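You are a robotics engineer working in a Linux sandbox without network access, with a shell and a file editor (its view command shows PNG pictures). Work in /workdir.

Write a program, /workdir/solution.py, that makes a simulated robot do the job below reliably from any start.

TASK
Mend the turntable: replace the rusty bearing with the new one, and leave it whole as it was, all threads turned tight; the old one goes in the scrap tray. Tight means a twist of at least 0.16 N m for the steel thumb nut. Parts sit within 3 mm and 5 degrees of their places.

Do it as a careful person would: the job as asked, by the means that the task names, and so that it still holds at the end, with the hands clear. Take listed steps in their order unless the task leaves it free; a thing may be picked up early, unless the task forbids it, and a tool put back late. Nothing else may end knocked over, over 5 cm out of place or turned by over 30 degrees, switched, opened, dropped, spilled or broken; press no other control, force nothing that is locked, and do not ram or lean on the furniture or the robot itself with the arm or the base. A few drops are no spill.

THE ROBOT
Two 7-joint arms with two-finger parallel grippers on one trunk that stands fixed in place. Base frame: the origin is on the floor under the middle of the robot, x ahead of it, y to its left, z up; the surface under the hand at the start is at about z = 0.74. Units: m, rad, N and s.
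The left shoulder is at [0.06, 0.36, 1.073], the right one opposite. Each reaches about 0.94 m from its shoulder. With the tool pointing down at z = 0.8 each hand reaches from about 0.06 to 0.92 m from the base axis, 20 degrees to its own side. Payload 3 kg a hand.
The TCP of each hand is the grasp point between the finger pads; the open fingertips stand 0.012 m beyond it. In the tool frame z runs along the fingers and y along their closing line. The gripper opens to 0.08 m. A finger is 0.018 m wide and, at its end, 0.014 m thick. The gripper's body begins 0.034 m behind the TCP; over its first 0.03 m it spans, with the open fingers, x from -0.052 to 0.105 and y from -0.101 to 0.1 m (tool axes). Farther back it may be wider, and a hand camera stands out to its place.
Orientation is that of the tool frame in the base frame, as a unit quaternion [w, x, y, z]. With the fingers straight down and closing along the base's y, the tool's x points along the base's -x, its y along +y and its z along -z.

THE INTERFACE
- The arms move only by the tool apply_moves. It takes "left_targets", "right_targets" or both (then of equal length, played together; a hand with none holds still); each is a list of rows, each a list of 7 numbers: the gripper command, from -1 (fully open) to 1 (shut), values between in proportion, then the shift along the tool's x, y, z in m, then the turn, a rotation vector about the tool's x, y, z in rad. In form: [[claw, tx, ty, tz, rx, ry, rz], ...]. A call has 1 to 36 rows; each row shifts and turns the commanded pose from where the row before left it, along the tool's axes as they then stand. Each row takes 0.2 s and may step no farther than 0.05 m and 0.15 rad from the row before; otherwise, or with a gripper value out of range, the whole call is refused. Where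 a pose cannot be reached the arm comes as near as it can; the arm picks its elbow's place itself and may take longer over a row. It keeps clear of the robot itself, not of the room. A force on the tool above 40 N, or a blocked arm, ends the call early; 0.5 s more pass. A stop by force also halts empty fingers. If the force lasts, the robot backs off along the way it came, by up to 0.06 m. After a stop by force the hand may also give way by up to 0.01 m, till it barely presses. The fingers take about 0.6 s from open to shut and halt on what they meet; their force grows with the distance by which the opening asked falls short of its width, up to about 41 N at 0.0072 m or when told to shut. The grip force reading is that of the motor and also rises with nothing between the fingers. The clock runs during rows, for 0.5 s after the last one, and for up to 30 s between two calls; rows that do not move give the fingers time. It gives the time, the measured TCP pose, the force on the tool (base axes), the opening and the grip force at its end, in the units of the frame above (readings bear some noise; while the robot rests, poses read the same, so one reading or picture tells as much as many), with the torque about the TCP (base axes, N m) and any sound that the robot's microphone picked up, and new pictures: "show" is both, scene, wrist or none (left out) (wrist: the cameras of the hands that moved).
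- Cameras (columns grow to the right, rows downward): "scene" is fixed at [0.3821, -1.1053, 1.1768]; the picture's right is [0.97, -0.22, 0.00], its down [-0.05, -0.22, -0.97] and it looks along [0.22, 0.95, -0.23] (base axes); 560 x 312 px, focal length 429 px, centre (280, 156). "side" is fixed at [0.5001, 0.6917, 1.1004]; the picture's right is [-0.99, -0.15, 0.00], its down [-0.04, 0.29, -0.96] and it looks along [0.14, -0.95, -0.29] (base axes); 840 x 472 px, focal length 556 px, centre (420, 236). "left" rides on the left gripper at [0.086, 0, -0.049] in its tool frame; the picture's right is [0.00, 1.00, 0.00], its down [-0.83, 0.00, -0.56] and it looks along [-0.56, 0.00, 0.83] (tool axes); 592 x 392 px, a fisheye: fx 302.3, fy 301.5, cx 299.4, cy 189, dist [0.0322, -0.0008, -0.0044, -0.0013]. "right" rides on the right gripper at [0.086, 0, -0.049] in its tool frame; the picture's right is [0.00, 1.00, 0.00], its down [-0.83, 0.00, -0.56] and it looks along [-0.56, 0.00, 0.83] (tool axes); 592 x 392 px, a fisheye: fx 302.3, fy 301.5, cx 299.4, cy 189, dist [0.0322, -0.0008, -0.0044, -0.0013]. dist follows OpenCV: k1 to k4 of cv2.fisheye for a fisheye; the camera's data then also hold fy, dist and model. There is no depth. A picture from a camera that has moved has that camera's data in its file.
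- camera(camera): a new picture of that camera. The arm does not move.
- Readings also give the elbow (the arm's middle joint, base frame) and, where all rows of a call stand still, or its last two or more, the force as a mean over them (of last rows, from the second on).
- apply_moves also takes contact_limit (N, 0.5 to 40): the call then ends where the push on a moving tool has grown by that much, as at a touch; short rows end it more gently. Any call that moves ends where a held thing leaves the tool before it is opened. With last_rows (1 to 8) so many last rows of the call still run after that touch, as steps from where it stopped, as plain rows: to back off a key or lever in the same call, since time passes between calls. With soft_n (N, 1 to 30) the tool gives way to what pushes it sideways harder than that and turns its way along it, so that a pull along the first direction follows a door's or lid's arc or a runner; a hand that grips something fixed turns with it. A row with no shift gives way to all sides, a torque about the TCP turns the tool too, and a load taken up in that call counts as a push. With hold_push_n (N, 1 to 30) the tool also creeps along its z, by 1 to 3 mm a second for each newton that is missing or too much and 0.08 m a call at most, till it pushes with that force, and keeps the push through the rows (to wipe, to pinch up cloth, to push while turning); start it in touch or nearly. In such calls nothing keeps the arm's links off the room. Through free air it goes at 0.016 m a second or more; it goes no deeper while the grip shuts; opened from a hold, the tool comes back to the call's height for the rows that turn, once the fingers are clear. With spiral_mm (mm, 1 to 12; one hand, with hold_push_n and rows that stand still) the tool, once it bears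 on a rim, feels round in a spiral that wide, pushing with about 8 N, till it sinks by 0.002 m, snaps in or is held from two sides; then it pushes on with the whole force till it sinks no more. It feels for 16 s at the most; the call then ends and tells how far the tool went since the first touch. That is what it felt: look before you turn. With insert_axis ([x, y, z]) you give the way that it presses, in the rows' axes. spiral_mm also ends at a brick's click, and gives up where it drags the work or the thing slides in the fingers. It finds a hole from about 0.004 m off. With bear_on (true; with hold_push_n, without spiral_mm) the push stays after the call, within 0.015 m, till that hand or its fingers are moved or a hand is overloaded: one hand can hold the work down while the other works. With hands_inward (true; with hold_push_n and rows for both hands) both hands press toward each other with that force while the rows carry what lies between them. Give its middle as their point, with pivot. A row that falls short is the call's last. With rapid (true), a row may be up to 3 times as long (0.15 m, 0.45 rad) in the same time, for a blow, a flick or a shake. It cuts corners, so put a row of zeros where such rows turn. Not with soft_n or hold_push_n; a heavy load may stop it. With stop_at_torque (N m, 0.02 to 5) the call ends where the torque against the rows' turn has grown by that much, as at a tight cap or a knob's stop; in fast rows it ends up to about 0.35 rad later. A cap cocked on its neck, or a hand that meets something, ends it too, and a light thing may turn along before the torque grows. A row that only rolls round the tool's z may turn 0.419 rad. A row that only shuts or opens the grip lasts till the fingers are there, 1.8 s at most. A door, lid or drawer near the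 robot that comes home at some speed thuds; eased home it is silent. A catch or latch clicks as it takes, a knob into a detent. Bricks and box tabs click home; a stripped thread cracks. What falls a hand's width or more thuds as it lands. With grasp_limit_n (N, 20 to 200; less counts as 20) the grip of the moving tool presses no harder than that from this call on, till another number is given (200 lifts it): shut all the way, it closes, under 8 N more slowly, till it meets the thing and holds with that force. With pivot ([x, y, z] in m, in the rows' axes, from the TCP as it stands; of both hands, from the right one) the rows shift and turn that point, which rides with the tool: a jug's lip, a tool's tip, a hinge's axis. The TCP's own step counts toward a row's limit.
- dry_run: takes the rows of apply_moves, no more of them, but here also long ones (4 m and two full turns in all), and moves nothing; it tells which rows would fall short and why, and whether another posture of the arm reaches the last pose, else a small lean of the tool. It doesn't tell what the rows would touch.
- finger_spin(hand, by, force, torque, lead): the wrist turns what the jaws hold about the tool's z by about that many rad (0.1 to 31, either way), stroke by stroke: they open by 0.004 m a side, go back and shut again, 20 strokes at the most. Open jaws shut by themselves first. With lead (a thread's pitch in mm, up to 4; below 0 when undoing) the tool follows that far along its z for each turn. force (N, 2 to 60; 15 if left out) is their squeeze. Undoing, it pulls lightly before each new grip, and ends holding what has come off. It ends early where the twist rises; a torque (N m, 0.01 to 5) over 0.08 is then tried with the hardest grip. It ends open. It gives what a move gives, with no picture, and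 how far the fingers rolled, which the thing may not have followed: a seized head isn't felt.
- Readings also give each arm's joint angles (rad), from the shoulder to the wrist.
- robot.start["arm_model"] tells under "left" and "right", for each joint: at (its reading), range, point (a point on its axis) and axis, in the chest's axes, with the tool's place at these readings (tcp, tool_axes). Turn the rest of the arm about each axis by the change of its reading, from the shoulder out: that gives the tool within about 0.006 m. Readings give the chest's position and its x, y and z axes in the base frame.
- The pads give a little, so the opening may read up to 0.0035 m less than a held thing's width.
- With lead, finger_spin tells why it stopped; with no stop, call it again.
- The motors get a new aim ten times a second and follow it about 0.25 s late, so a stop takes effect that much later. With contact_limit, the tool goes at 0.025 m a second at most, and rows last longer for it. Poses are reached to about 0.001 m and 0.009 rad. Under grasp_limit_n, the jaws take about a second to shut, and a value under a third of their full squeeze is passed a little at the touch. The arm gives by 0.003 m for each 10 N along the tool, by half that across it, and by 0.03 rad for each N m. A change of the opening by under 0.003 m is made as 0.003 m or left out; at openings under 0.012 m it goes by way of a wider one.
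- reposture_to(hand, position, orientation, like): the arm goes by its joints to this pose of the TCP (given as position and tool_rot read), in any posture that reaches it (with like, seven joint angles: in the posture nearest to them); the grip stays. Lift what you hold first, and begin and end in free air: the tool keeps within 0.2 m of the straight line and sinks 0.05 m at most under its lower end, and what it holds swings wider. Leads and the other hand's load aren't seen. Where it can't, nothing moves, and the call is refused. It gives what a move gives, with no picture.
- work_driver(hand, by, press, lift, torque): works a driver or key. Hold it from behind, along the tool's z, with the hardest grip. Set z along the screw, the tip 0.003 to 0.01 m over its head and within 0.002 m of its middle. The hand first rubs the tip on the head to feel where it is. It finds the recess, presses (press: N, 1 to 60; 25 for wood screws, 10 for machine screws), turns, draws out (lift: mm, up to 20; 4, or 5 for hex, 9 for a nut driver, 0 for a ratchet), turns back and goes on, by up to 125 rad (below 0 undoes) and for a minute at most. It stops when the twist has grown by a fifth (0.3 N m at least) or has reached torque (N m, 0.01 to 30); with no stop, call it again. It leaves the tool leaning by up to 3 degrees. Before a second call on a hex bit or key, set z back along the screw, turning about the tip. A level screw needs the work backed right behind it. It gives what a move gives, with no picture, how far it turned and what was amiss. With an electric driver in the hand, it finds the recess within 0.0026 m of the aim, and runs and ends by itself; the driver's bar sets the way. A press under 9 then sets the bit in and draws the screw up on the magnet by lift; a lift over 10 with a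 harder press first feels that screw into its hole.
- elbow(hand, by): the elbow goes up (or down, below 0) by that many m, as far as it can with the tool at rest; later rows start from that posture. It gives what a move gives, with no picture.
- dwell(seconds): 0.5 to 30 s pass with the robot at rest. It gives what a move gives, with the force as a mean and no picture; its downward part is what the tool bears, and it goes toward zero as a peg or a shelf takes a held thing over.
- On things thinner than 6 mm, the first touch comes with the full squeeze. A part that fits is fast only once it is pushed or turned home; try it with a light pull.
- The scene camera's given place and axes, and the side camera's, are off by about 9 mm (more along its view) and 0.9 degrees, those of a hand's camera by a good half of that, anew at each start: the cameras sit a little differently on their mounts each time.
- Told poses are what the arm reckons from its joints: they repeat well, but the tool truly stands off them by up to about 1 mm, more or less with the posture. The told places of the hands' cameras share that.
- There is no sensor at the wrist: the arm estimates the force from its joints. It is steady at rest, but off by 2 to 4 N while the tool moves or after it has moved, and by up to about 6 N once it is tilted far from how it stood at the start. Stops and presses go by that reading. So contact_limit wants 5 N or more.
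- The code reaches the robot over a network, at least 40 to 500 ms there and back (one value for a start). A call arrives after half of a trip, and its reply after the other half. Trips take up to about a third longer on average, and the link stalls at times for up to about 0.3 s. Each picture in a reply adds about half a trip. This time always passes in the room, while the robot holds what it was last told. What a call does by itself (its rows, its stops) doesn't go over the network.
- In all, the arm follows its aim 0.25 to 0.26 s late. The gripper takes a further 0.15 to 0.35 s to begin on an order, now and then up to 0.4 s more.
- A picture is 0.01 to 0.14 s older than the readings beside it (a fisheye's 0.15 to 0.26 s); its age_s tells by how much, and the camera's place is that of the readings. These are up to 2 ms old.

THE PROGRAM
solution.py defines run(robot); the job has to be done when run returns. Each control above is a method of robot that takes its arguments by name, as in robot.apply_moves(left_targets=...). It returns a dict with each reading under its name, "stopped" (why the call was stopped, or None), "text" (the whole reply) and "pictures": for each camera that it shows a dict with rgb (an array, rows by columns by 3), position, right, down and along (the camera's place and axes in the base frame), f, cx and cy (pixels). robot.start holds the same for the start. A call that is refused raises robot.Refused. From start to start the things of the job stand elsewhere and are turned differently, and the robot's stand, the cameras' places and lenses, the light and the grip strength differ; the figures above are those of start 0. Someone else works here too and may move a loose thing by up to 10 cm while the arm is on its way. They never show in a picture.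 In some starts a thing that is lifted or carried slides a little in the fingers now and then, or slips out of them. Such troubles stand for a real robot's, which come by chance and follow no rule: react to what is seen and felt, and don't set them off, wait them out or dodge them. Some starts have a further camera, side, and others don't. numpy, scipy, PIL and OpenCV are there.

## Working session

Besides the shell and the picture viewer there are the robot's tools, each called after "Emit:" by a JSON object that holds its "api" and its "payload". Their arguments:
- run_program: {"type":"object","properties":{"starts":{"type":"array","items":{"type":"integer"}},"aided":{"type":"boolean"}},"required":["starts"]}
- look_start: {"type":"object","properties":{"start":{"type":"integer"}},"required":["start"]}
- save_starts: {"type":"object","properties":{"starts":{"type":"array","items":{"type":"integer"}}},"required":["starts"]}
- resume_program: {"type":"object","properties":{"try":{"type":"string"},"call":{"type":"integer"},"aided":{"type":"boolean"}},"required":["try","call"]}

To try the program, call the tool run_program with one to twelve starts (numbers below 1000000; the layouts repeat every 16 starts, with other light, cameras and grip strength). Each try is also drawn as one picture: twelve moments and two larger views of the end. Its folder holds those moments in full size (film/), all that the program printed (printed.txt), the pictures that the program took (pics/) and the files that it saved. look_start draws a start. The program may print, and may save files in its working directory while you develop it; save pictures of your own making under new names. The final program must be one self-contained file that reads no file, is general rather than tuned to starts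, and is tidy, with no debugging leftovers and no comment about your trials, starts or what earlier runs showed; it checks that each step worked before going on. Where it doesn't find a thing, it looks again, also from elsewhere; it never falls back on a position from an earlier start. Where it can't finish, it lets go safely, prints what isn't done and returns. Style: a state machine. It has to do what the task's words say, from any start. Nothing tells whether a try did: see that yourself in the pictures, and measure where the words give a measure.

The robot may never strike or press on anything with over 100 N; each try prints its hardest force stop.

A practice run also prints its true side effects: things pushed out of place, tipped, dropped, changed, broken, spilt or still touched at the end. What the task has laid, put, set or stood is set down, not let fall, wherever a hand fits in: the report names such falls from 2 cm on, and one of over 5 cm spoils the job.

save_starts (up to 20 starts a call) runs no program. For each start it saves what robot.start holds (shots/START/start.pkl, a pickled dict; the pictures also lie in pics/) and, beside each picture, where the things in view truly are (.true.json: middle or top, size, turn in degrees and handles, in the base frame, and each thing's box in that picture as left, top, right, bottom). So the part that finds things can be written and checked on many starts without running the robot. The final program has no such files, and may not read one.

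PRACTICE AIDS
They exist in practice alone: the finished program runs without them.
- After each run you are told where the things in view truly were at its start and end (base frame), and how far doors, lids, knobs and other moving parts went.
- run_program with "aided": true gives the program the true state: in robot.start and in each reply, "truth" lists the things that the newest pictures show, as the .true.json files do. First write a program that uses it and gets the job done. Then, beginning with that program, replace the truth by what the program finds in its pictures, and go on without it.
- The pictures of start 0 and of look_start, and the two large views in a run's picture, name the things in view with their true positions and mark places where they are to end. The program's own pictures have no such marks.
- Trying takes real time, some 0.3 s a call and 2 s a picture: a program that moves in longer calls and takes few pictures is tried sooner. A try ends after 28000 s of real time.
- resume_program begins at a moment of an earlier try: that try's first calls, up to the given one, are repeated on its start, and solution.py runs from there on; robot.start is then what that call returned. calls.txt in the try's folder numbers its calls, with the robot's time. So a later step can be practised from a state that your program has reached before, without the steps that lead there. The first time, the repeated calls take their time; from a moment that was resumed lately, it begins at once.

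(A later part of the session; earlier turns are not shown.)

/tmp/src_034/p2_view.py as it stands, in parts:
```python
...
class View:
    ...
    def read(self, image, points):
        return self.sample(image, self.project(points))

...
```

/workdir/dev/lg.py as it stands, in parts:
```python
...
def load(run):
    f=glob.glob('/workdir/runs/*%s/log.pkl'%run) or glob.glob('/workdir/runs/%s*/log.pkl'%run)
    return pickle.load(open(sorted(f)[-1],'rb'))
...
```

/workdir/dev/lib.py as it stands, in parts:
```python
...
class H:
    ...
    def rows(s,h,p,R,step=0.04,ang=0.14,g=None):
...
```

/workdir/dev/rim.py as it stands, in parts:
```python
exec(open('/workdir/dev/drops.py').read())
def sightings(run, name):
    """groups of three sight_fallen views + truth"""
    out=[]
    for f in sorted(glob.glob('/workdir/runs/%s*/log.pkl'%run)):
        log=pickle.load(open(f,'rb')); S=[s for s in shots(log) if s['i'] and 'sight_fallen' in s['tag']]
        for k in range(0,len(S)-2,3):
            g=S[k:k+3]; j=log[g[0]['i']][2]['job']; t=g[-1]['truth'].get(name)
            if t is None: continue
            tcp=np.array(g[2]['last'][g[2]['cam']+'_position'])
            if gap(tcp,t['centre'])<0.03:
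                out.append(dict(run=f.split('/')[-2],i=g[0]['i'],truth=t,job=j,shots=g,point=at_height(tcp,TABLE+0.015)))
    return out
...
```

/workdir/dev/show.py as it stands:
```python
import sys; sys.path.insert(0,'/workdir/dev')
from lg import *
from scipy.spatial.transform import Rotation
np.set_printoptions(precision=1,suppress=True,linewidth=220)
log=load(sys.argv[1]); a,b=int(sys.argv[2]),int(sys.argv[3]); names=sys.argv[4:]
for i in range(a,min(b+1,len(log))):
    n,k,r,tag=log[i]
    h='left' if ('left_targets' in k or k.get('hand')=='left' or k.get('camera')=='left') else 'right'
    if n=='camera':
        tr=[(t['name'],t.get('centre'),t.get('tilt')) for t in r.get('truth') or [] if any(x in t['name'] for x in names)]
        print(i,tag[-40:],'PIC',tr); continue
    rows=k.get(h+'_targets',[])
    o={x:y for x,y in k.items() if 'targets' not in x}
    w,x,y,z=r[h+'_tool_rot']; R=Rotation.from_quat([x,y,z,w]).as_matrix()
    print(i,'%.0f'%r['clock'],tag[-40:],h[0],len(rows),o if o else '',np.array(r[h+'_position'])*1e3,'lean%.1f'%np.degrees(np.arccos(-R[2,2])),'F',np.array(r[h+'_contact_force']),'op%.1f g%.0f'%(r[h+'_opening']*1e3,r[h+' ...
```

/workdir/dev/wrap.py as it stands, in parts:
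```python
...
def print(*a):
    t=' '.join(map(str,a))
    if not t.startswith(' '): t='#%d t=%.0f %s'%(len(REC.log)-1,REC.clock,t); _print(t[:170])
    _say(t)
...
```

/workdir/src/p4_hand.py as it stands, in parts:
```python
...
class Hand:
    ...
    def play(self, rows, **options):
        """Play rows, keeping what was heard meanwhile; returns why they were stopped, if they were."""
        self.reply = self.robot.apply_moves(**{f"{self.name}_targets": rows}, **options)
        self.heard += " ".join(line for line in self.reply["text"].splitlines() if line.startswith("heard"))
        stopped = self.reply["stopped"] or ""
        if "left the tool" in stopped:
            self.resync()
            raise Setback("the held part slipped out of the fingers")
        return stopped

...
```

Emit:
{"api": "run_program", "payload": {"starts": [164,166,167,168,169,170,171,172,173,174], "aided": true}}

```text
start 164: the program ran to its end; ended at 271 s after 116 calls; force stops 0; side effects: turn cap on the floor; picture: runs/035_start164/film.png
truly, at the start (base frame, m): turntable base middle [0.756, 0.064, 0.802], turned -93.0 degrees; new bearing middle [0.708, 0.249, 0.75], turned -109.0 degrees; black index disc middle [0.756, 0.064, 0.791], turned -93.0 degrees; brass sleeve middle [0.756, 0.064, 0.807], turned -93.0 degrees; white platter middle [0.756, 0.064, 0.822], turned -93.0 degrees; blue collar middle [0.756, 0.064, 0.833], turned -93.0 degrees; steel thumb nut middle [0.756, 0.064, 0.847], turned -93.0 degrees; red dust cap middle [0.756, 0.064, 0.863], turned -93.0 degrees; rusty bearing middle [0.756, 0.064, 0.778], turned -93.0 degrees; turn scrap top [0.758, -0.09, 0.744], turned -88.0 degrees; folded teal t-shirt middle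 [0.655, -0.314, 0.771], turned -89.0 degrees; folded teal t-shirt middle [0.665, -0.31, 0.75], turned -91.0 degrees; spares tray middle [0.708, 0.249, 0.748], turned -109.0 degrees; cube care case middle [0.68, 0.45, 0.752], turned -90.0 degrees; scrap tray middle [0.758, -0.09, 0.748], turned -88.0 degrees
truly, at the end (base frame, m): turntable base middle [0.756, 0.064, 0.802], turned -93.0 degrees; new bearing middle [0.708, 0.249, 0.75], turned -109.0 degrees; black index disc middle [0.756, 0.064, 0.791], turned -93.0 degrees; brass sleeve middle [0.756, 0.064, 0.807], turned -93.0 degrees; white platter middle [0.756, 0.064, 0.822], turned -93.0 degrees; blue collar middle [0.756, 0.064, 0.833], turned -93.0 degrees; steel thumb nut middle [0.756, 0.064, 0.847], turned -93.0 degrees; red dust cap middle [-0.096, 0.278, 0.008], turned -42.0 degrees; rusty bearing middle [0.756, 0.064, 0.778], turned -93.0 degrees; turn scrap top [0.758, -0.09, 0.744], turned -88.0 degrees; blue dropper cap middle [0.552, 0.6, 0.751], turned -90.0 degrees; red oil dropper middle [0.603, 0.6, 0.771], turned -90.0 degrees; yellow tension key middle [0.655, 0.6, 0.763], turned -90.0 degrees
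#33 t=66 Setback in 'park': induced drop of red dust cap at [0.695 0.086 0.893]
#34 t=68 Looking for the red dust cap.
#114 t=263 The red dust cap is nowhere to be seen.
#116 t=271 Not done: fit the new bearing, fit the black index disc, fit the brass sleeve, fit the white platter, fit the blue collar, fit the steel thumb nut, fit the red

start 166: the program ran to its end; ended at 593 s after 374 calls; force stops 0; side effects: none; picture: runs/035_start166/film.png
truly, at the start (base frame, m): turntable base middle [0.633, 0.053, 0.802], turned -49.0 degrees; new bearing middle [0.661, 0.266, 0.75], turned -127.0 degrees; black index disc middle [0.633, 0.053, 0.791], turned -49.0 degrees; brass sleeve middle [0.633, 0.053, 0.807], turned -49.0 degrees; white platter middle [0.633, 0.053, 0.822], turned -49.0 degrees; blue collar middle [0.633, 0.053, 0.833], turned -49.0 degrees; steel thumb nut middle [0.633, 0.053, 0.847], turned -49.0 degrees; red dust cap middle [0.633, 0.053, 0.863], turned -49.0 degrees; rusty bearing middle [0.633, 0.053, 0.778], turned -49.0 degrees; turn scrap top [0.712, -0.095, 0.744], turned -75.0 degrees; folded teal t-shirt middle [0.555, -0.314, 0.771], turned -89.0 degrees; folded teal t-shirt middle [0.565, -0.31, 0.75], turned -91.0 degrees; trophy middle [0.715, -0.24, 0.766], turned -90.0 degrees; cube care case middle [0.58, 0.45, 0.752], turned -90.0 degrees; spares tray middle [0.661, 0.266, 0.748], turned -127.0 degrees; gift box middle [0.765, -0.35, 0.76], turned -90.0 degrees
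truly, at the end (base frame, m): turntable base middle [0.633, 0.053, 0.802], turned -49.0 degrees; new bearing middle [0.633, 0.053, 0.778], turned -148.0 degrees; black index disc middle [0.633, 0.054, 0.791], turned -49.0 degrees; brass sleeve middle [0.634, 0.053, 0.807], turned -49.0 degrees; white platter middle [0.633, 0.054, 0.822], turned -49.0 degrees; blue collar middle [0.634, 0.053, 0.833], turned -48.0 degrees; steel thumb nut middle [0.633, 0.053, 0.847], turned 172.0 degrees; red dust cap middle [0.633, 0.053, 0.863], turned -48.0 degrees; rusty bearing middle [0.714, -0.096, 0.75], turned -42.0 degrees; turn scrap top [0.712, -0.096, 0.744], turned -75.0 degrees; red oil dropper middle [0.503, 0.6, 0.771], turned -90.0 degrees; yellow tension key middle [0.555, 0.6, 0.763], turned -90.0 degrees; cube care case middle [0.58, 0.45, 0.752], turned -90.0 degrees; folded teal t-shirt middle [0.555, -0.314, 0.771], turned -89.0 degrees; green tin lid middle [0.613, 0.6, 0.745], turned -90.0 degrees
#176 t=294 Setback in 'fetch': induced drop of new bearing at [0.661 0.263 0.866]
#178 t=298 Looking for the new bearing.
#232 t=371 Setback in 'fit': induced drop of brass sleeve at [0.632 0.052 0.842]
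#350 t=553 The nut has taken 0.36 N m and is down tight.
#374 t=593 The turntable is mended.

start 167: the program ran to its end; ended at 916 s after 477 calls; force stops 1, the hardest at 40 N; side effects: none; picture: runs/035_start167/film.png
truly, at the start (base frame, m): turntable base middle [0.599, 0.122, 0.802], turned -105.0 degrees; new bearing middle [0.65, 0.339, 0.75], turned -87.0 degrees; black index disc middle [0.599, 0.122, 0.791], turned -105.0 degrees; brass sleeve middle [0.599, 0.122, 0.807], turned -105.0 degrees; white platter middle [0.599, 0.122, 0.822], turned -105.0 degrees; blue collar middle [0.599, 0.122, 0.833], turned -105.0 degrees; steel thumb nut middle [0.599, 0.122, 0.847], turned -105.0 degrees; red dust cap middle [0.599, 0.122, 0.863], turned -105.0 degrees; rusty bearing middle [0.599, 0.122, 0.778], turned -105.0 degrees; turn scrap top [0.671, -0.047, 0.744], turned -110.0 degrees; trophy middle [0.665, -0.19, 0.766], turned -90.0 degrees; medal middle [0.735, -0.19, 0.749], turned -86.0 degrees; scrap tray middle [0.671, -0.047, 0.748], turned -110.0 degrees; gift box middle [0.715, -0.3, 0.76], turned -90.0 degrees; spares tray middle [0.65, 0.339, 0.748], turned -87.0 degrees; cube care case middle [0.53, 0.5, 0.752], turned -90.0 degrees
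truly, at the end (base frame, m): turntable base middle [0.599, 0.122, 0.802], turned -105.0 degrees; new bearing middle [0.6, 0.123, 0.778], turned -108.0 degrees; black index disc middle [0.6, 0.123, 0.791], turned -123.0 degrees; brass sleeve middle [0.13, 0.107, 0.055], turned -110.0 degrees; white platter middle [0.549, 0.012, 0.746], turned -102.0 degrees; blue collar middle [0.53, 0.212, 0.745], turned -127.0 degrees; steel thumb nut middle [0.498, 0.088, 0.747], turned 145.0 degrees; red dust cap middle [0.526, 0.142, 0.748], turned -140.0 degrees; rusty bearing middle [0.672, -0.046, 0.75], turned -114.0 degrees; turn scrap top [0.671, -0.047, 0.744], turned -110.0 degrees; red oil dropper middle [0.453, 0.65, 0.771], turned -90.0 degrees; cube care case middle [0.53, 0.5, 0.752], turned -90.0 degrees; blue dropper cap middle [0.402, 0.65, 0.751], turned -90.0 degrees; yellow tension key middle [0.505, 0.65, 0.763], turned -90.0 degrees; green tin lid middle [0.563, 0.65, 0.745], turned -90.0 degrees; big cube core middle [0.57, -0.695, 0.779], turned -90.0 degrees
#145 t=275 Setback in 'park': induced drop of black index disc at [0.458 0.152 0.891]
#146 t=277 Looking for the black index disc.
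#162 t=312 Setback in 'park': the left hand did not get where it was sent (stopped in row 8 (left hand): the force on the tool passed its limit at 40 N (th)
#168 t=327 Looking for the black index disc.
#235 t=440 Setback in 'fit': induced drop of brass sleeve at [0.598 0.122 0.892]
#238 t=442 Looking for the brass sleeve.
#285 t=540 Setback in 'rescue': the fingers did not close on the brass sleeve
#287 t=546 Looking for the brass sleeve.
#302 t=573 Setback in 'rescue': the fingers met something on the way down to the brass sleeve
#304 t=578 Looking for the brass sleeve.
#323 t=612 Setback in 'rescue': the fingers did not close on the brass sleeve
#325 t=618 Looking for the brass sleeve.
#338 t=643 Setback in 'rescue': the fingers met something on the way down to the brass sleeve
#340 t=648 Looking for the brass sleeve.
#353 t=673 Setback in 'rescue': the fingers met something on the way down to the brass sleeve
#355 t=678 Looking for the brass sleeve.
#370 t=705 Setback in 'rescue': the fingers met something on the way down to the brass sleeve
#372 t=710 Looking for the brass sleeve.
#391 t=744 Setback in 'rescue': the fingers did not close on the brass sleeve
#393 t=749 Looking for the brass sleeve.
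#406 t=774 Setback in 'rescue': the fingers met something on the way down to the brass sleeve
#408 t=779 Looking for the brass sleeve.
#421 t=804 Setback in 'rescue': the fingers met something on the way down to the brass sleeve
#423 t=809 Looking for the brass sleeve.
#436 t=833 Setback in 'rescue': the fingers met something on the way down to the brass sleeve
#438 t=838 Looking for the brass sleeve.
#457 t=872 Setback in 'rescue': the fingers did not close on the brass sleeve
#459 t=878 Looking for the brass sleeve.
#474 t=906 Setback in 'rescue': the fingers met something on the way down to the brass sleeve
#477 t=916 Not done: fit the brass sleeve, fit the white platter, fit the blue collar, fit the steel thumb nut, fit the red dust cap, tighten the nut, press the cap on.

start 168: the program ran to its end; ended at 773 s after 412 calls; force stops 0; side effects: turn worn was dropped, not set down; picture: runs/035_start168/film.png
truly, at the start (base frame, m): turntable base middle [0.551, 0.101, 0.802], turned -115.0 degrees; new bearing middle [0.775, 0.183, 0.75], turned -123.0 degrees; black index disc middle [0.551, 0.101, 0.791], turned -115.0 degrees; brass sleeve middle [0.551, 0.101, 0.807], turned -115.0 degrees; white platter middle [0.551, 0.101, 0.822], turned -115.0 degrees; blue collar middle [0.551, 0.101, 0.833], turned -115.0 degrees; steel thumb nut middle [0.551, 0.101, 0.847], turned -115.0 degrees; red dust cap middle [0.551, 0.101, 0.863], turned -115.0 degrees; rusty bearing middle [0.551, 0.101, 0.778], turned -115.0 degrees; turn scrap top [0.713, -0.043, 0.744], turned -77.0 degrees; cube care case middle [0.63, 0.45, 0.752], turned -90.0 degrees; red oil dropper middle [0.553, 0.6, 0.771], turned -90.0 degrees; blue dropper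 cap middle [0.502, 0.6, 0.751], turned -90.0 degrees; folded teal t-shirt middle [0.605, -0.314, 0.771], turned -89.0 degrees; yellow tension key middle [0.605, 0.6, 0.763], turned -90.0 degrees; folded teal t-shirt middle [0.615, -0.31, 0.75], turned -91.0 degrees
truly, at the end (base frame, m): turntable base middle [0.551, 0.101, 0.802], turned -115.0 degrees; new bearing middle [0.552, 0.101, 0.778], turned -136.0 degrees; black index disc middle [0.552, 0.101, 0.791], turned -115.0 degrees; brass sleeve middle [0.552, 0.101, 0.807], turned -170.0 degrees; white platter middle [0.552, 0.101, 0.822], turned -108.0 degrees; blue collar middle [0.552, 0.101, 0.833], turned -110.0 degrees; steel thumb nut middle [0.551, 0.101, 0.847], turned 125.0 degrees; red dust cap middle [0.551, 0.101, 0.863], turned -100.0 degrees; rusty bearing middle [0.713, -0.042, 0.75], turned -118.0 degrees; turn scrap top [0.713, -0.043, 0.744], turned -77.0 degrees; blue dropper cap middle [0.502, 0.6, 0.751], turned -90.0 degrees; red oil dropper middle [0.553, 0.6, 0.771], turned -90.0 degrees; yellow tension key middle [0.605, 0.6, 0.763], turned -90.0 degrees; cube care case middle [0.63, 0.45, 0.752], turned -90.0 degrees
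#93 t=192 Setback in 'park': the held part slipped out of the fingers
#94 t=194 Looking for the steel thumb nut.
#166 t=336 Setback in 'scrap': induced drop of rusty bearing at [ 0.713 -0.043  0.81 ]
#168 t=342 Looking for the rusty bearing.
#219 t=427 Setback in 'fit': induced drop of brass sleeve at [0.546 0.19  0.892]
#220 t=429 Looking for the brass sleeve.
#388 t=734 The nut has taken 0.31 N m and is down tight.
#412 t=773 The turntable is mended.

start 169: the program ran to its end; ended at 842 s after 490 calls; force stops 0; side effects: none; picture: runs/035_start169/film.png
truly, at the start (base frame, m): turntable base middle [0.543, -0.043, 0.802], turned -90.0 degrees; new bearing middle [0.521, 0.151, 0.75], turned -103.0 degrees; black index disc middle [0.543, -0.043, 0.791], turned -90.0 degrees; brass sleeve middle [0.543, -0.043, 0.807], turned -90.0 degrees; white platter middle [0.543, -0.043, 0.822], turned -90.0 degrees; blue collar middle [0.543, -0.043, 0.833], turned -90.0 degrees; steel thumb nut middle [0.543, -0.043, 0.847], turned -90.0 degrees; red dust cap middle [0.543, -0.043, 0.863], turned -90.0 degrees; rusty bearing middle [0.543, -0.043, 0.778], turned -90.0 degrees; turn scrap top [0.532, -0.167, 0.744], turned -91.0 degrees; spares tray middle [0.521, 0.151, 0.748], turned -103.0 degrees; cube care case middle [0.48, 0.35, 0.752], turned -90.0 degrees; orange cloth middle [0.711, 0.286, 0.755], its own corners [[0.679, 0.386, 0.741], [0.713, 0.311, 0.741], [0.788, 0.224, 0.741], [0.758, 0.324, 0.742]], 27% lying open; folded teal t-shirt middle [0.455, -0.415, 0.771], turned -89.0 degrees; folded teal t-shirt middle [0.465, -0.411, 0.75], turned -91.0 degrees; scrap tray middle [0.532, -0.167, 0.748], turned -91.0 degrees
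truly, at the end (base frame, m): turntable base middle [0.543, -0.044, 0.802], turned -90.0 degrees; new bearing middle [0.544, -0.044, 0.778], turned 99.0 degrees; black index disc middle [0.544, -0.044, 0.791], turned -89.0 degrees; brass sleeve middle [0.544, -0.044, 0.807], turned -64.0 degrees; white platter middle [0.544, -0.044, 0.822], turned -90.0 degrees; blue collar middle [0.544, -0.044, 0.833], turned 97.0 degrees; steel thumb nut middle [0.543, -0.044, 0.847], turned 166.0 degrees; red dust cap middle [0.543, -0.044, 0.863], turned -90.0 degrees; rusty bearing middle [0.533, -0.168, 0.75], turned 20.0 degrees; turn scrap top [0.532, -0.167, 0.744], turned -91.0 degrees; red oil dropper middle [0.403, 0.5, 0.771], turned -90.0 degrees; yellow tension key middle [0.455, 0.5, 0.763], turned -90.0 degrees; folded teal t-shirt middle [0.455, -0.415, 0.771], turned -89.0 degrees; blue dropper cap middle [0.352, 0.5, 0.751], turned -90.0 degrees; green tin lid middle [0.513, 0.5, 0.745], turned -90.0 degrees; folded teal t-shirt middle [0.465, -0.411, 0.75], turned -91.0 degrees
#192 t=351 Setback in 'fit': the new bearing does not go down to its seat
#200 t=369 Looking for the new bearing.
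#219 t=410 Looking for the new bearing.
#239 t=452 Looking for the new bearing.
#290 t=525 Setback in 'fetch': induced drop of brass sleeve at [ 0.402 -0.015  0.865]
#292 t=528 Looking for the brass sleeve.
#343 t=598 Setback in 'fit': induced drop of blue collar at [ 0.542 -0.042  0.892]
#346 t=600 Looking for the blue collar.
#366 t=644 Looking for the blue collar.
#467 t=810 The nut has taken 0.32 N m and is down tight.
#490 t=842 The turntable is mended.

start 170: the program ran to its end; ended at 191 s after 103 calls; force stops 0; side effects: turn cap on the floor; picture: runs/035_start170/film.png
truly, at the start (base frame, m): turntable base middle [0.605, 0.114, 0.802], turned -115.0 degrees; new bearing middle [0.637, 0.323, 0.75], turned -76.0 degrees; black index disc middle [0.605, 0.114, 0.791], turned -115.0 degrees; brass sleeve middle [0.605, 0.114, 0.807], turned -115.0 degrees; white platter middle [0.605, 0.114, 0.822], turned -115.0 degrees; blue collar middle [0.605, 0.114, 0.833], turned -115.0 degrees; steel thumb nut middle [0.605, 0.114, 0.847], turned -115.0 degrees; red dust cap middle [0.605, 0.114, 0.863], turned -115.0 degrees; rusty bearing middle [0.605, 0.114, 0.778], turned -115.0 degrees; turn scrap top [0.568, -0.059, 0.744], turned -85.0 degrees; spares tray middle [0.637, 0.323, 0.748], turned -76.0 degrees; scrap tray middle [0.568, -0.059, 0.748], turned -85.0 degrees; cube care case middle [0.53, 0.5, 0.752], turned -90.0 degrees; trophy middle [0.665, -0.19, 0.766], turned -90.0 degrees; folded teal t-shirt middle [0.505, -0.265, 0.771], turned -89.0 degrees; folded teal t-shirt middle [0.515, -0.261, 0.75], turned -91.0 degrees
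truly, at the end (base frame, m): turntable base middle [0.605, 0.114, 0.802], turned -115.0 degrees; new bearing middle [0.637, 0.323, 0.75], turned -76.0 degrees; black index disc middle [0.605, 0.114, 0.791], turned -115.0 degrees; brass sleeve middle [0.605, 0.114, 0.807], turned -115.0 degrees; white platter middle [0.605, 0.114, 0.822], turned -115.0 degrees; blue collar middle [0.605, 0.114, 0.833], turned -115.0 degrees; steel thumb nut middle [0.605, 0.114, 0.847], turned -115.0 degrees; red dust cap middle [0.081, 0.225, 0.008], turned 60.0 degrees; rusty bearing middle [0.605, 0.114, 0.778], turned -115.0 degrees; turn scrap top [0.568, -0.059, 0.744], turned -85.0 degrees; red oil dropper middle [0.453, 0.65, 0.771], turned -90.0 degrees; cube care case middle [0.53, 0.5, 0.752], turned -90.0 degrees; blue dropper cap middle [0.402, 0.65, 0.751], turned -90.0 degrees; yellow tension key middle [0.505, 0.65, 0.763], turned -90.0 degrees; big cube core middle [0.57, -0.695, 0.779], turned -90.0 degrees; folded teal t-shirt middle [0.505, -0.265, 0.771], turned -89.0 degrees
#33 t=54 Setback in 'park': induced drop of red dust cap at [0.549 0.119 0.892]
#34 t=55 Looking for the red dust cap.
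#101 t=181 The red dust cap is nowhere to be seen.
#103 t=191 Not done: fit the new bearing, fit the black index disc, fit the brass sleeve, fit the white platter, fit the blue collar, fit the steel thumb nut, fit the red

start 171: the program ran to its end; ended at 1299 s after 716 calls; force stops 0; side effects: none; picture: runs/035_start171/film.png
truly, at the start (base frame, m): turntable base middle [0.758, 0.083, 0.802], turned -59.0 degrees; new bearing middle [0.694, 0.236, 0.75], turned -68.0 degrees; black index disc middle [0.758, 0.083, 0.791], turned -59.0 degrees; brass sleeve middle [0.758, 0.083, 0.807], turned -59.0 degrees; white platter middle [0.758, 0.083, 0.822], turned -59.0 degrees; blue collar middle [0.758, 0.083, 0.833], turned -59.0 degrees; steel thumb nut middle [0.758, 0.083, 0.847], turned -59.0 degrees; red dust cap middle [0.758, 0.083, 0.863], turned -59.0 degrees; rusty bearing middle [0.758, 0.083, 0.778], turned -59.0 degrees; turn scrap top [0.686, -0.107, 0.744], turned -63.0 degrees; folded teal t-shirt middle [0.605, -0.315, 0.771], turned -89.0 degrees; folded teal t-shirt middle [0.615, -0.311, 0.75], turned -91.0 degrees; trophy middle [0.765, -0.24, 0.766], turned -90.0 degrees; scrap tray middle [0.686, -0.107, 0.748], turned -63.0 degrees; cube care case middle [0.63, 0.45, 0.752], turned -90.0 degrees; spares tray middle [0.694, 0.236, 0.748], turned -68.0 degrees
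truly, at the end (base frame, m): turntable base middle [0.758, 0.083, 0.802], turned -60.0 degrees; new bearing middle [0.758, 0.083, 0.778], turned -123.0 degrees; black index disc middle [0.758, 0.082, 0.791], turned -60.0 degrees; brass sleeve middle [0.758, 0.083, 0.807], turned -64.0 degrees; white platter middle [0.758, 0.083, 0.822], turned -60.0 degrees; blue collar middle [0.758, 0.083, 0.833], turned -61.0 degrees; steel thumb nut middle [0.758, 0.083, 0.847], turned 166.0 degrees; red dust cap middle [0.758, 0.083, 0.863], turned -60.0 degrees; rusty bearing middle [0.686, -0.108, 0.75], turned -104.0 degrees; turn scrap top [0.686, -0.107, 0.744], turned -63.0 degrees; blue dropper cap middle [0.502, 0.6, 0.751], turned -90.0 degrees; red oil dropper middle [0.553, 0.6, 0.771], turned -90.0 degrees; yellow tension key middle [0.605, 0.6, 0.763], turned -90.0 degrees; cube care case middle [0.63, 0.45, 0.752], turned -90.0 degrees
#259 t=483 Setback in 'fit': induced drop of steel thumb nut at [0.638 0.122 0.905]
#260 t=485 Looking for the steel thumb nut.
#284 t=539 Looking for the steel thumb nut.
#303 t=585 Looking for the steel thumb nut.
#581 t=1019 The nut has taken 0.28 N m and is not down tight.
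#692 t=1259 The nut has taken 0.37 N m and is down tight.
#716 t=1299 The turntable is mended.

start 172: the program ran to its end; ended at 647 s after 414 calls; force stops 0; side effects: none; picture: runs/035_start172/film.png
truly, at the start (base frame, m): turntable base middle [0.701, 0.004, 0.802], turned -73.0 degrees; new bearing middle [0.7, 0.158, 0.75], turned -69.0 degrees; black index disc middle [0.701, 0.004, 0.791], turned -73.0 degrees; brass sleeve middle [0.701, 0.004, 0.807], turned -73.0 degrees; white platter middle [0.701, 0.004, 0.822], turned -73.0 degrees; blue collar middle [0.701, 0.004, 0.833], turned -73.0 degrees; steel thumb nut middle [0.701, 0.004, 0.847], turned -73.0 degrees; red dust cap middle [0.701, 0.004, 0.863], turned -73.0 degrees; rusty bearing middle [0.701, 0.004, 0.778], turned -73.0 degrees; turn scrap top [0.661, -0.146, 0.744], turned -116.0 degrees; folded teal t-shirt middle [0.605, -0.364, 0.771], turned -89.0 degrees; folded teal t-shirt middle [0.615, -0.36, 0.75], turned -91.0 degrees; trophy middle [0.765, -0.29, 0.766], turned -90.0 degrees; scrap tray middle [0.661, -0.146, 0.748], turned -116.0 degrees; gift box middle [0.815, -0.4, 0.76], turned -90.0 degrees; medal middle [0.835, -0.29, 0.749], turned -86.0 degrees
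truly, at the end (base frame, m): turntable base middle [0.702, 0.004, 0.802], turned -73.0 degrees; new bearing middle [0.702, 0.004, 0.778], turned -79.0 degrees; black index disc middle [0.702, 0.004, 0.791], turned 100.0 degrees; brass sleeve middle [0.702, 0.004, 0.807], turned -82.0 degrees; white platter middle [0.702, 0.004, 0.822], turned -74.0 degrees; blue collar middle [0.702, 0.004, 0.833], turned -74.0 degrees; steel thumb nut middle [0.702, 0.004, 0.847], turned 176.0 degrees; red dust cap middle [0.702, 0.004, 0.863], turned -73.0 degrees; rusty bearing middle [0.662, -0.146, 0.75], turned -100.0 degrees; turn scrap top [0.661, -0.146, 0.744], turned -116.0 degrees; blue dropper cap middle [0.502, 0.55, 0.751], turned -90.0 degrees; red oil dropper middle [0.553, 0.55, 0.771], turned -90.0 degrees; yellow tension key middle [0.605, 0.55, 0.763], turned -90.0 degrees; folded teal t-shirt middle [0.605, -0.364, 0.771], turned -89.0 degrees; cube care case middle [0.63, 0.4, 0.752], turned -90.0 degrees
#133 t=225 Setback in 'take_off': induced drop of brass sleeve at [0.702 0.005 0.842]
#159 t=267 Setback in 'park': induced drop of black index disc at [ 0.621 -0.031  0.892]
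#160 t=268 Looking for the black index disc.
#182 t=310 Looking for the black index disc.
#390 t=614 The nut has taken 0.37 N m and is down tight.
#414 t=647 The turntable is mended.

start 173: the program ran to its end; ended at 779 s after 400 calls; force stops 0; side effects: none; picture: runs/035_start173/film.png
truly, at the start (base frame, m): turntable base middle [0.767, -0.048, 0.802], turned -67.0 degrees; new bearing middle [0.656, 0.195, 0.75], turned -75.0 degrees; black index disc middle [0.767, -0.048, 0.791], turned -67.0 degrees; brass sleeve middle [0.767, -0.048, 0.807], turned -67.0 degrees; white platter middle [0.767, -0.048, 0.822], turned -67.0 degrees; blue collar middle [0.767, -0.048, 0.833], turned -67.0 degrees; steel thumb nut middle [0.767, -0.048, 0.847], turned -67.0 degrees; red dust cap middle [0.767, -0.048, 0.863], turned -67.0 degrees; rusty bearing middle [0.767, -0.048, 0.778], turned -67.0 degrees; turn scrap top [0.616, -0.14, 0.744], turned -111.0 degrees; spares tray middle [0.656, 0.195, 0.748], turned -75.0 degrees; folded teal t-shirt middle [0.505, -0.364, 0.771], turned -89.0 degrees; folded teal t-shirt middle [0.515, -0.36, 0.75], turned -91.0 degrees; trophy middle [0.665, -0.29, 0.766], turned -90.0 degrees; orange cloth middle [0.761, 0.336, 0.755], its own corners [[0.729, 0.436, 0.741], [0.763, 0.362, 0.741], [0.838, 0.274, 0.741], [0.807, 0.375, 0.742]], 27% lying open; gift box middle [0.715, -0.4, 0.76], turned -90.0 degrees
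truly, at the end (base frame, m): turntable base middle [0.767, -0.048, 0.802], turned -67.0 degrees; new bearing middle [0.767, -0.048, 0.778], turned -108.0 degrees; black index disc middle [0.767, -0.048, 0.791], turned -67.0 degrees; brass sleeve middle [0.767, -0.048, 0.807], turned -63.0 degrees; white platter middle [0.767, -0.048, 0.822], turned -67.0 degrees; blue collar middle [0.767, -0.048, 0.833], turned -118.0 degrees; steel thumb nut middle [0.767, -0.048, 0.847], turned -171.0 degrees; red dust cap middle [0.767, -0.048, 0.863], turned -59.0 degrees; rusty bearing middle [0.617, -0.141, 0.75], turned -69.0 degrees; turn scrap top [0.616, -0.14, 0.744], turned -111.0 degrees; red oil dropper middle [0.453, 0.55, 0.771], turned -90.0 degrees; yellow tension key middle [0.505, 0.55, 0.763], turned -90.0 degrees; folded teal t-shirt middle [0.505, -0.364, 0.771], turned -89.0 degrees; cube care case middle [0.53, 0.4, 0.752], turned -90.0 degrees; folded teal t-shirt middle [0.515, -0.36, 0.75], turned -91.0 degrees; blue oil dropper middle [0.671, 0.55, 0.771], turned -90.0 degrees
#109 t=228 Setback in 'park': induced drop of blue collar at [ 0.653 -0.034  0.892]
#110 t=229 Looking for the blue collar.
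#139 t=283 Setback in 'take_off': induced drop of brass sleeve at [ 0.766 -0.048  0.843]
#374 t=734 The nut has taken 0.41 N m and is down tight.
#400 t=779 The turntable is mended.

start 174: the program ran to its end; ended at 936 s after 450 calls; force stops 0; side effects: none; picture: runs/035_start174/film.png
truly, at the start (base frame, m): turntable base middle [0.788, -0.017, 0.802], turned -75.0 degrees; new bearing middle [0.769, 0.139, 0.75], turned -115.0 degrees; black index disc middle [0.788, -0.017, 0.791], turned -75.0 degrees; brass sleeve middle [0.788, -0.017, 0.807], turned -75.0 degrees; white platter middle [0.788, -0.017, 0.822], turned -75.0 degrees; blue collar middle [0.788, -0.017, 0.833], turned -75.0 degrees; steel thumb nut middle [0.788, -0.017, 0.847], turned -75.0 degrees; red dust cap middle [0.788, -0.017, 0.863], turned -75.0 degrees; rusty bearing middle [0.788, -0.017, 0.778], turned -75.0 degrees; turn scrap top [0.706, -0.187, 0.744], turned -103.0 degrees; cube care case middle [0.68, 0.35, 0.752], turned -90.0 degrees; spares tray middle [0.769, 0.139, 0.748], turned -115.0 degrees; scrap tray middle [0.706, -0.187, 0.748], turned -103.0 degrees; folded teal t-shirt middle [0.655, -0.415, 0.771], turned -89.0 degrees; red oil dropper middle [0.603, 0.5, 0.771], turned -90.0 degrees; folded teal t-shirt middle [0.665, -0.411, 0.75], turned -91.0 degrees
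truly, at the end (base frame, m): turntable base middle [0.788, -0.017, 0.802], turned -75.0 degrees; new bearing middle [0.769, 0.139, 0.75], turned -115.0 degrees; black index disc middle [0.788, -0.017, 0.791], turned -75.0 degrees; brass sleeve middle [0.676, -0.076, 0.763], turned -59.0 degrees; white platter middle [0.619, -0.016, 0.746], turned -69.0 degrees; blue collar middle [0.688, 0.013, 0.745], turned -70.0 degrees; steel thumb nut middle [0.668, -0.076, 0.747], turned -162.0 degrees; red dust cap middle [0.709, -0.037, 0.748], turned -45.0 degrees; rusty bearing middle [0.788, -0.017, 0.778], turned -75.0 degrees; turn scrap top [0.706, -0.187, 0.744], turned -103.0 degrees; blue dropper cap middle [0.552, 0.5, 0.751], turned -90.0 degrees; red oil dropper middle [0.603, 0.5, 0.771], turned -90.0 degrees; yellow tension key middle [0.655, 0.5, 0.763], turned -90.0 degrees; folded teal t-shirt middle [0.655, -0.415, 0.771], turned -89.0 degrees
#155 t=365 Setback in 'take_off': induced drop of white platter at [ 0.787 -0.015  0.883]
#181 t=409 Setback in 'park': induced drop of brass sleeve at [ 0.64  -0.092  0.891]
#182 t=410 Looking for the brass sleeve.
#240 t=530 Setback in 'rescue': the fingers did not close on the brass sleeve
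#242 t=536 Looking for the brass sleeve.
#259 t=567 Setback in 'rescue': the fingers did not close on the brass sleeve
#261 t=572 Looking for the brass sleeve.
#278 t=604 Setback in 'rescue': the fingers did not close on the brass sleeve
#280 t=610 Looking for the brass sleeve.
#295 t=637 Setback in 'rescue': the fingers met something on the way down to the brass sleeve
#297 t=642 Looking for the brass sleeve.
#318 t=678 Setback in 'rescue': the fingers did not close on the brass sleeve
#320 t=683 Looking for the brass sleeve.
#339 t=716 Setback in 'rescue': the fingers did not close on the brass sleeve
#341 t=722 Looking for the brass sleeve.
#356 t=750 Setback in 'rescue': the fingers met something on the way down to the brass sleeve
#358 t=755 Looking for the brass sleeve.
#373 t=783 Setback in 'rescue': the fingers met something on the way down to the brass sleeve
#375 t=788 Looking for the brass sleeve.
#390 t=816 Setback in 'rescue': the fingers met something on the way down to the brass sleeve
#392 t=821 Looking for the brass sleeve.
#411 t=856 Setback in 'rescue': the fingers did not close on the brass sleeve
#413 t=861 Looking for the brass sleeve.
#428 t=890 Setback in 'rescue': the fingers met something on the way down to the brass sleeve
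#430 t=895 Looking for the brass sleeve.
#447 t=926 Setback in 'rescue': the fingers met something on the way down to the brass sleeve
#450 t=936 Not done: fit the new bearing, fit the black index disc, fit the brass sleeve, fit the white platter, fit the blue collar, fit the steel thumb nut, fit the red
```

```bash
cd /workdir && for s in 167 174; do echo == $s; grep -v "twist\|held \|Looking" runs/035_start$s/notes.txt | cut -c1-130 | head -24; done; echo == 171; grep "twist\|nut" runs/035_start171/notes.txt | cut -c1-140; python3 dev/show.py 035_start167 158 165 | cut -c1-200
```

```text
== 167
       #28 t=54 take_off/ease_to/feel_to/lift_to/move/play/play ['heard: pop']
       #143 t=272 park/set_down/travel/move/play/play ['heard: thud']
#145 t=275 Setback in 'park': induced drop of black index disc at [0.458 0.152 0.891]
     fallen black index disc [0.5   0.137 0.757] 23 0.73
        truly [0.501, 0.137, 0.755] 22
     grasp left [0. 0. 3.] [1.093 0.785 0.048 0.012 0.438 0.016 0.194] 7.1
       #162 t=312 park/set_down/lift_to/move/play/play ['stops so far: 1, the hardest at 40 N', 'stopped in row 8 (left hand): the
#162 t=312 Setback in 'park': the left hand did not get where it was sent (stopped in row 8 (left hand): the force on the tool pas
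       #163 t=319 regroup/back_off/ease_to/feel_to/lift_to/move/play/play ['stops so far: 1, the hardest at 40 N']
       #164 t=320 park/set_down/travel/move/play/play ['stops so far: 1, the hardest at 40 N']
       #165 t=321 park/set_down/move/play/play ['stops so far: 1, the hardest at 40 N']
       #166 t=324 park/set_down/lift_to/move/play/play ['stops so far: 1, the hardest at 40 N']
       #167 t=325 park/set_down/let_go/grip/play/play ['stops so far: 1, the hardest at 40 N']
       #168 t=327 park/set_down/lift_to/move/play/play ['stops so far: 1, the hardest at 40 N']
       #169 t=328 search/look_down_on/travel/lift_to/move/play/play ['stops so far: 1, the hardest at 40 N']
       #170 t=330 search/look_down_on/travel/move/play/play ['stops so far: 1, the hardest at 40 N']
       #172 t=334 search/sight_fallen/sight_fallen/look_down_on/travel/move/play/play ['stops so far: 1, the hardest at 40 N']
       #174 t=337 search/sight_fallen/sight_fallen/look_down_on/travel/move/play/play ['stops so far: 1, the hardest at 40 N']
       #176 t=339 search/sight_fallen/sight_fallen/look_down_on/travel/move/play/play ['stops so far: 1, the hardest at 40 N']
     fallen black index disc [0.457 0.153 0.749] 2 0.76
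        truly [0.458, 0.153, 0.747] 0
       #178 t=345 take_off/tops_stack/hover/travel/move/play/play ['stops so far: 1, the hardest at 40 N']
       #180 t=346 take_off/move/play/play ['stops so far: 1, the hardest at 40 N']
       #181 t=351 take_off/close_on/ease_to/feel_to/lift_to/move/play/play ['stops so far: 1, the hardest at 40 N']
== 174
       #33 t=66 take_off/ease_to/feel_to/lift_to/move/play/play ['heard: pop']
#155 t=365 Setback in 'take_off': induced drop of white platter at [ 0.787 -0.015  0.883]
       #179 t=406 park/set_down/travel/move/play/play ['heard: thud']
#181 t=409 Setback in 'park': induced drop of brass sleeve at [ 0.64  -0.092  0.891]
     fallen brass sleeve [ 0.674 -0.075  0.766] 3 0.72
        truly [0.676, -0.076, 0.763] 0
     fallen brass sleeve [0.888 0.236 0.761] 87 0.19
        truly [0.676, -0.076, 0.763] 0
     fallen brass sleeve [0.882 0.319 0.777] 86 0.18
        truly [0.676, -0.076, 0.763] 0
     fallen brass sleeve [ 0.815 -0.338  0.77 ] 88 0.35
        truly [0.676, -0.076, 0.763] 0
     fallen brass sleeve [ 0.816 -0.338  0.79 ] 59 0.46
        truly [0.676, -0.076, 0.763] 0
     grasp right [0. 0. 5.] [1.469 0.785 0.022 0.012 0.    0.016 0.324] 5.8
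     missed brass sleeve 0.0279
     missed brass sleeve 0.0279
#240 t=530 Setback in 'rescue': the fingers did not close on the brass sleeve
     fallen brass sleeve [ 0.819 -0.339  0.787] 85 0.43
        truly [0.676, -0.076, 0.763] 0
     grasp right [0. 0. 7.] [3.134 0.    0.022 0.012 0.95  0.017 0.526] 1.6
     missed brass sleeve 0.0282
     missed brass sleeve 0.0277
#259 t=567 Setback in 'rescue': the fingers did not close on the brass sleeve
== 171
#259 t=483 Setback in 'fit': induced drop of steel thumb nut at [0.638 0.122 0.905]
#260 t=485 Looking for the steel thumb nut.
     fallen steel thumb nut [0.62 0.25 0.75] 178 0.67
#284 t=539 Looking for the steel thumb nut.
     fallen steel thumb nut [0.643 0.123 0.757] 92 0.45
#303 t=585 Looking for the steel thumb nut.
     fallen steel thumb nut [0.638 0.121 0.749] 5 0.68
     held steel thumb nut [ 0.4  0.9 -2.2] 0.86
     twist 0.0 [0. 0.]
     twist 0.0 [ 0.    0.    0.09 -0.02  0.06 -0.08 -0.1   0.09  0.41  0.19  0.09  0.06
     twist 0.0 [ 0.    0.    0.18  0.18 -0.03 -0.1  -0.23 -0.07  0.15  0.3   0.26  0.36
     twist 0.0 [ 0.    0.    0.22  0.08  0.   -0.13 -0.15 -0.02  0.    0.26  0.14  0.13
     twist 0.0 [ 0.    0.    0.01  0.02 -0.07 -0.16 -0.22 -0.13  0.18  0.34  0.28  0.2
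     twist 0.0 [ 0.    0.    0.19  0.05  0.05 -0.03 -0.22 -0.2   0.19  0.37  0.22  0.11
     twist 0.0 [ 0.    0.    0.16  0.23  0.   -0.07 -0.29 -0.17  0.09  0.4   0.17  0.2
     twist 0.0 [ 0.    0.    0.14  0.19  0.1   0.04 -0.18 -0.19  0.21  0.44  0.21  0.12
     twist 0.0 [ 0.    0.    0.2   0.18  0.1  -0.05 -0.16 -0.13  0.14  0.33  0.19  0.09
     twist 0.0 [ 0.    0.    0.08  0.11  0.04  0.   -0.19 -0.18  0.19  0.54  0.22  0.11
     twist 0.0 [ 0.    0.    0.12  0.01  0.01 -0.14 -0.04 -0.2   0.14  0.27  0.26  0.34
     twist 0.0 [ 0.    0.    0.2   0.08 -0.01 -0.22 -0.08 -0.2   0.06  0.26  0.3   0.19
     twist 0.0 [ 0.    0.    0.21  0.14 -0.04  0.01 -0.21 -0.12  0.05  0.29  0.19  0.25
     twist 0.0 [ 0.    0.    0.08  0.14  0.25 -0.06 -0.17 -0.22  0.08  0.42  0.23  0.1
#581 t=1019 The nut has taken 0.28 N m and is not down tight.
     twist 0.0 [0. 0.]
     twist 0.0 [ 0.    0.   -0.21 -0.02 -0.02 -0.06 -0.08  0.05  0.4   0.37  0.05  0.09]
#692 t=1259 The nut has taken 0.37 N m and is down tight.
158 303 rescue/close_on/shut_on/grip/play/play l 1 {'grasp_limit_n': 200} [500.1 136.6 758.2] lean45.2 F [ 1.2 -0.1  2.2] op47.2 g45 
159 306 rescue/lift_to/move/play/play l 11  [500.1 137.2 910.5] lean45.1 F [0.  1.4 1.3] op47.2 g45 
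160 308 park/set_down/travel/move/play/play l 5  [458.2 152.2 910.8] lean25.2 F [0.4 0.2 1.1] op47.2 g45 
161 310 park/set_down/move/play/play l 5  [458.5 151.5 775.4] lean25.3 F [ 1.  -1.  -0.1] op47.2 g45 
162 312 park/set_down/lift_to/move/play/play l 8 {'contact_limit': 6} [457.3 152.  754.7] lean25.2 F [1.4 0.8 0.2] op47.2 g45 stopped in row 8 (left hand): the force on the tool passed its limit at 40
163 319 f/ease_to/feel_to/lift_to/move/play/play l 28 {'contact_limit': 15} [457.9 152.2 891.6] lean25.2 F [ 0.1  0.7 -1.6] op47.2 g45 
164 320 park/set_down/travel/move/play/play l 1  [458.7 152.5 891.7] lean25.2 F [-0.7  1.  -1.8] op47.2 g45 
165 321 park/set_down/move/play/play l 4  [458.2 151.9 776. ] lean25.3 F [ 0.3 -0.7  0.5] op47.2 g45 
```

```bash
cd /workdir && cat > /tmp/h1.py <<'E'
import sys; sys.path.insert(0,'/workdir/dev')
from lg import *
log=load('035_start171'); out=[]; 
for i,(n,k,r,tag) in enumerate(log):
    if 'twist_nut' in tag and i<400:
        t=[t for t in r.get('truth') or [] if 'nut' in t['name']]
        h='left' if 'left_targets' in k else 'right'
        out.append('%d %s yaw%s z%s T%.2f op%.1f g%.0f'%(i,tag.split('/')[2],t and t[0].get('yaw',t[0].get('turn')),t and t[0]['centre'][2],r[h+'_ft_torque'][2],r[h+'_opening']*1e3,r[h+'_grasp_force']))
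print('\n'.join(out[:42])); print(t)
E
python3 /tmp/h1.py
cat > /tmp/h2.py <<'E'
import sys; sys.path.insert(0,'/workdir/dev')
from lg import *
import collections
C=collections.Counter(); N=0
for f in sorted(glob.glob('/workdir/runs/0[23]*/log.pkl')):
    log=pickle.load(open(f,'rb')); N+=1
    notes=open(f.replace('log.pkl','notes.txt')).read()
    for i,(n,k,r,tag) in enumerate(log):
        if 'left the tool' in (r.get('stopped') or '') and not any('#%d t='%j in l and 'induced' in l for l in notes.split('\n') for j in range(i-3,i+4)):
            h='left' if 'left_targets' in k else 'right'; rows=np.array(k[h+'_targets'])
            if rows[:,0].min()<0.99: continue
            a=[np.array(x[2][h+'_position']) for x in log[max(i-4,0):i] if h+'_position' in x[2]][-1]; b=np.array(r[h+'_position'])
            C[(tag.split('/play')[0][:40],)]+=1
            print(f.split('/')[-2],i,r.get('job',{}).get('held'),tag[:34],'dxy %.0f z %.0f->%.0f'%(1e3*np.linalg.norm((b-a)[:2]),a[2]*1e3,b[2]*1e3))
print(N)
E
python3 /tmp/h2.py | tail -50
```

```text
370 grip_nut yaw22.0 z0.847 T-0.19 op42.3 g0
371 grip_nut yaw22.0 z0.847 T-0.27 op28.3 g45
372 turn_to_stop yaw-41.0 z0.847 T-0.35 op28.3 g45
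373 grip yaw-41.0 z0.847 T-0.37 op42.3 g0
374 grip_nut yaw-41.0 z0.847 T-0.12 op42.3 g0
375 grip_nut yaw-41.0 z0.847 T-0.09 op28.2 g45
376 turn_to_stop yaw-73.0 z0.847 T-0.28 op28.2 g44
377 move yaw-73.0 z0.847 T0.09 op28.3 g45
378 move yaw-73.0 z0.847 T-0.02 op28.3 g46
379 move yaw-73.0 z0.847 T0.06 op28.2 g45
380 move yaw-73.0 z0.847 T-0.08 op27.9 g44
381 move yaw-73.0 z0.847 T-0.10 op27.7 g42
382 move yaw-73.0 z0.847 T0.09 op27.7 g43
383 move yaw-73.0 z0.847 T0.41 op27.7 g43
384 move yaw-73.0 z0.847 T0.19 op28.0 g44
385 move yaw-73.0 z0.847 T0.09 op28.2 g45
386 move yaw-73.0 z0.847 T0.06 op28.3 g45
387 move yaw-73.0 z0.847 T-0.02 op28.3 g44
388 move yaw-73.0 z0.847 T-0.10 op28.1 g45
389 grip yaw-73.0 z0.847 T-0.23 op42.1 g0
390 grip_nut yaw-73.0 z0.847 T-0.20 op42.1 g0
391 grip_nut yaw-73.0 z0.847 T-0.23 op27.9 g45
392 turn_to_stop yaw-73.0 z0.847 T-0.39 op28.0 g45
393 move yaw-73.0 z0.847 T0.18 op28.2 g45
394 move yaw-73.0 z0.847 T0.18 op28.3 g45
395 move yaw-73.0 z0.847 T-0.03 op28.3 g45
396 move yaw-73.0 z0.847 T-0.10 op28.2 g45
397 move yaw-73.0 z0.847 T-0.23 op27.9 g44
398 move yaw-73.0 z0.847 T-0.07 op27.7 g44
399 move yaw-73.0 z0.847 T0.15 op27.6 g44
[{'name': 'steel thumb nut', 'centre': [0.758, 0.083, 0.847], 'size': [0.029, 0.029, 0.014], 'yaw': -73.0, 'tilt': 0, 'foot_top_z': [0.84, 0.854]}]
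020_start104 186 black index disc fetch/lift_to/move/play dxy 1 z 759->868
020_start107 186 black index disc fetch/lift_to/move/play dxy 1 z 760->849
021_start3 171 rusty bearing take_off/feel_to/lift_to/move/play dxy 1 z 791->823
022_start3 180 rusty bearing take_off/ease_to/feel_to/lift_to/m dxy 1 z 791->879
022_start4 184 brass sleeve park/set_down/travel/move/play/pla dxy 261 z 892->892
023_start10 117 None unscrew/turn_nut/move/play/play dxy 7 z 854->854
027_start12 39 new bearing park/set_down/move/play dxy 0 z 912->781
028_start113 120 white platter park/set_down/lift_to/move/play dxy 0 z 782->780
028_start114 153 rusty bearing take_off/ease_to/feel_to/lift_to/m dxy 1 z 792->807
028_start114 219 brass sleeve fetch/lift_to/move/play dxy 0 z 758->854
028_start116 153 rusty bearing take_off/ease_to/feel_to/lift_to/m dxy 0 z 790->859
028_start117 225 white platter fetch/lift_to/move/play dxy 0 z 759->868
028_start120 89 steel thumb nut park/set_down/travel/move/play dxy 173 z 892->892
030_start206 123 steel thumb nut take_off/ease_to/feel_to/lift_to/m dxy 0 z 866->886
030_start206 217 new bearing fetch/lift_to/move/play dxy 1 z 763->854
030_start206 327 blue collar fetch/lift_to/move/play dxy 1 z 759->854
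033_start134 229 black index disc fetch/lift_to/move/play/play dxy 0 z 759->892
033_start134 262 brass sleeve fetch/lift_to/move/play/play dxy 1 z 759->892
033_start135 103 blue collar park/set_down/move/play/play dxy 1 z 892->820
034_start143 196 rusty bearing take_off/ease_to/feel_to/lift_to/m dxy 1 z 792->812
034_start147 151 black index disc park/set_down/move/play/play dxy 0 z 891->889
034_start147 167 rusty bearing take_off/ease_to/feel_to/lift_to/m dxy 0 z 791->836
035_start168 93 steel thumb nut park/set_down/travel/move/play/pla dxy 178 z 892->892
98
```

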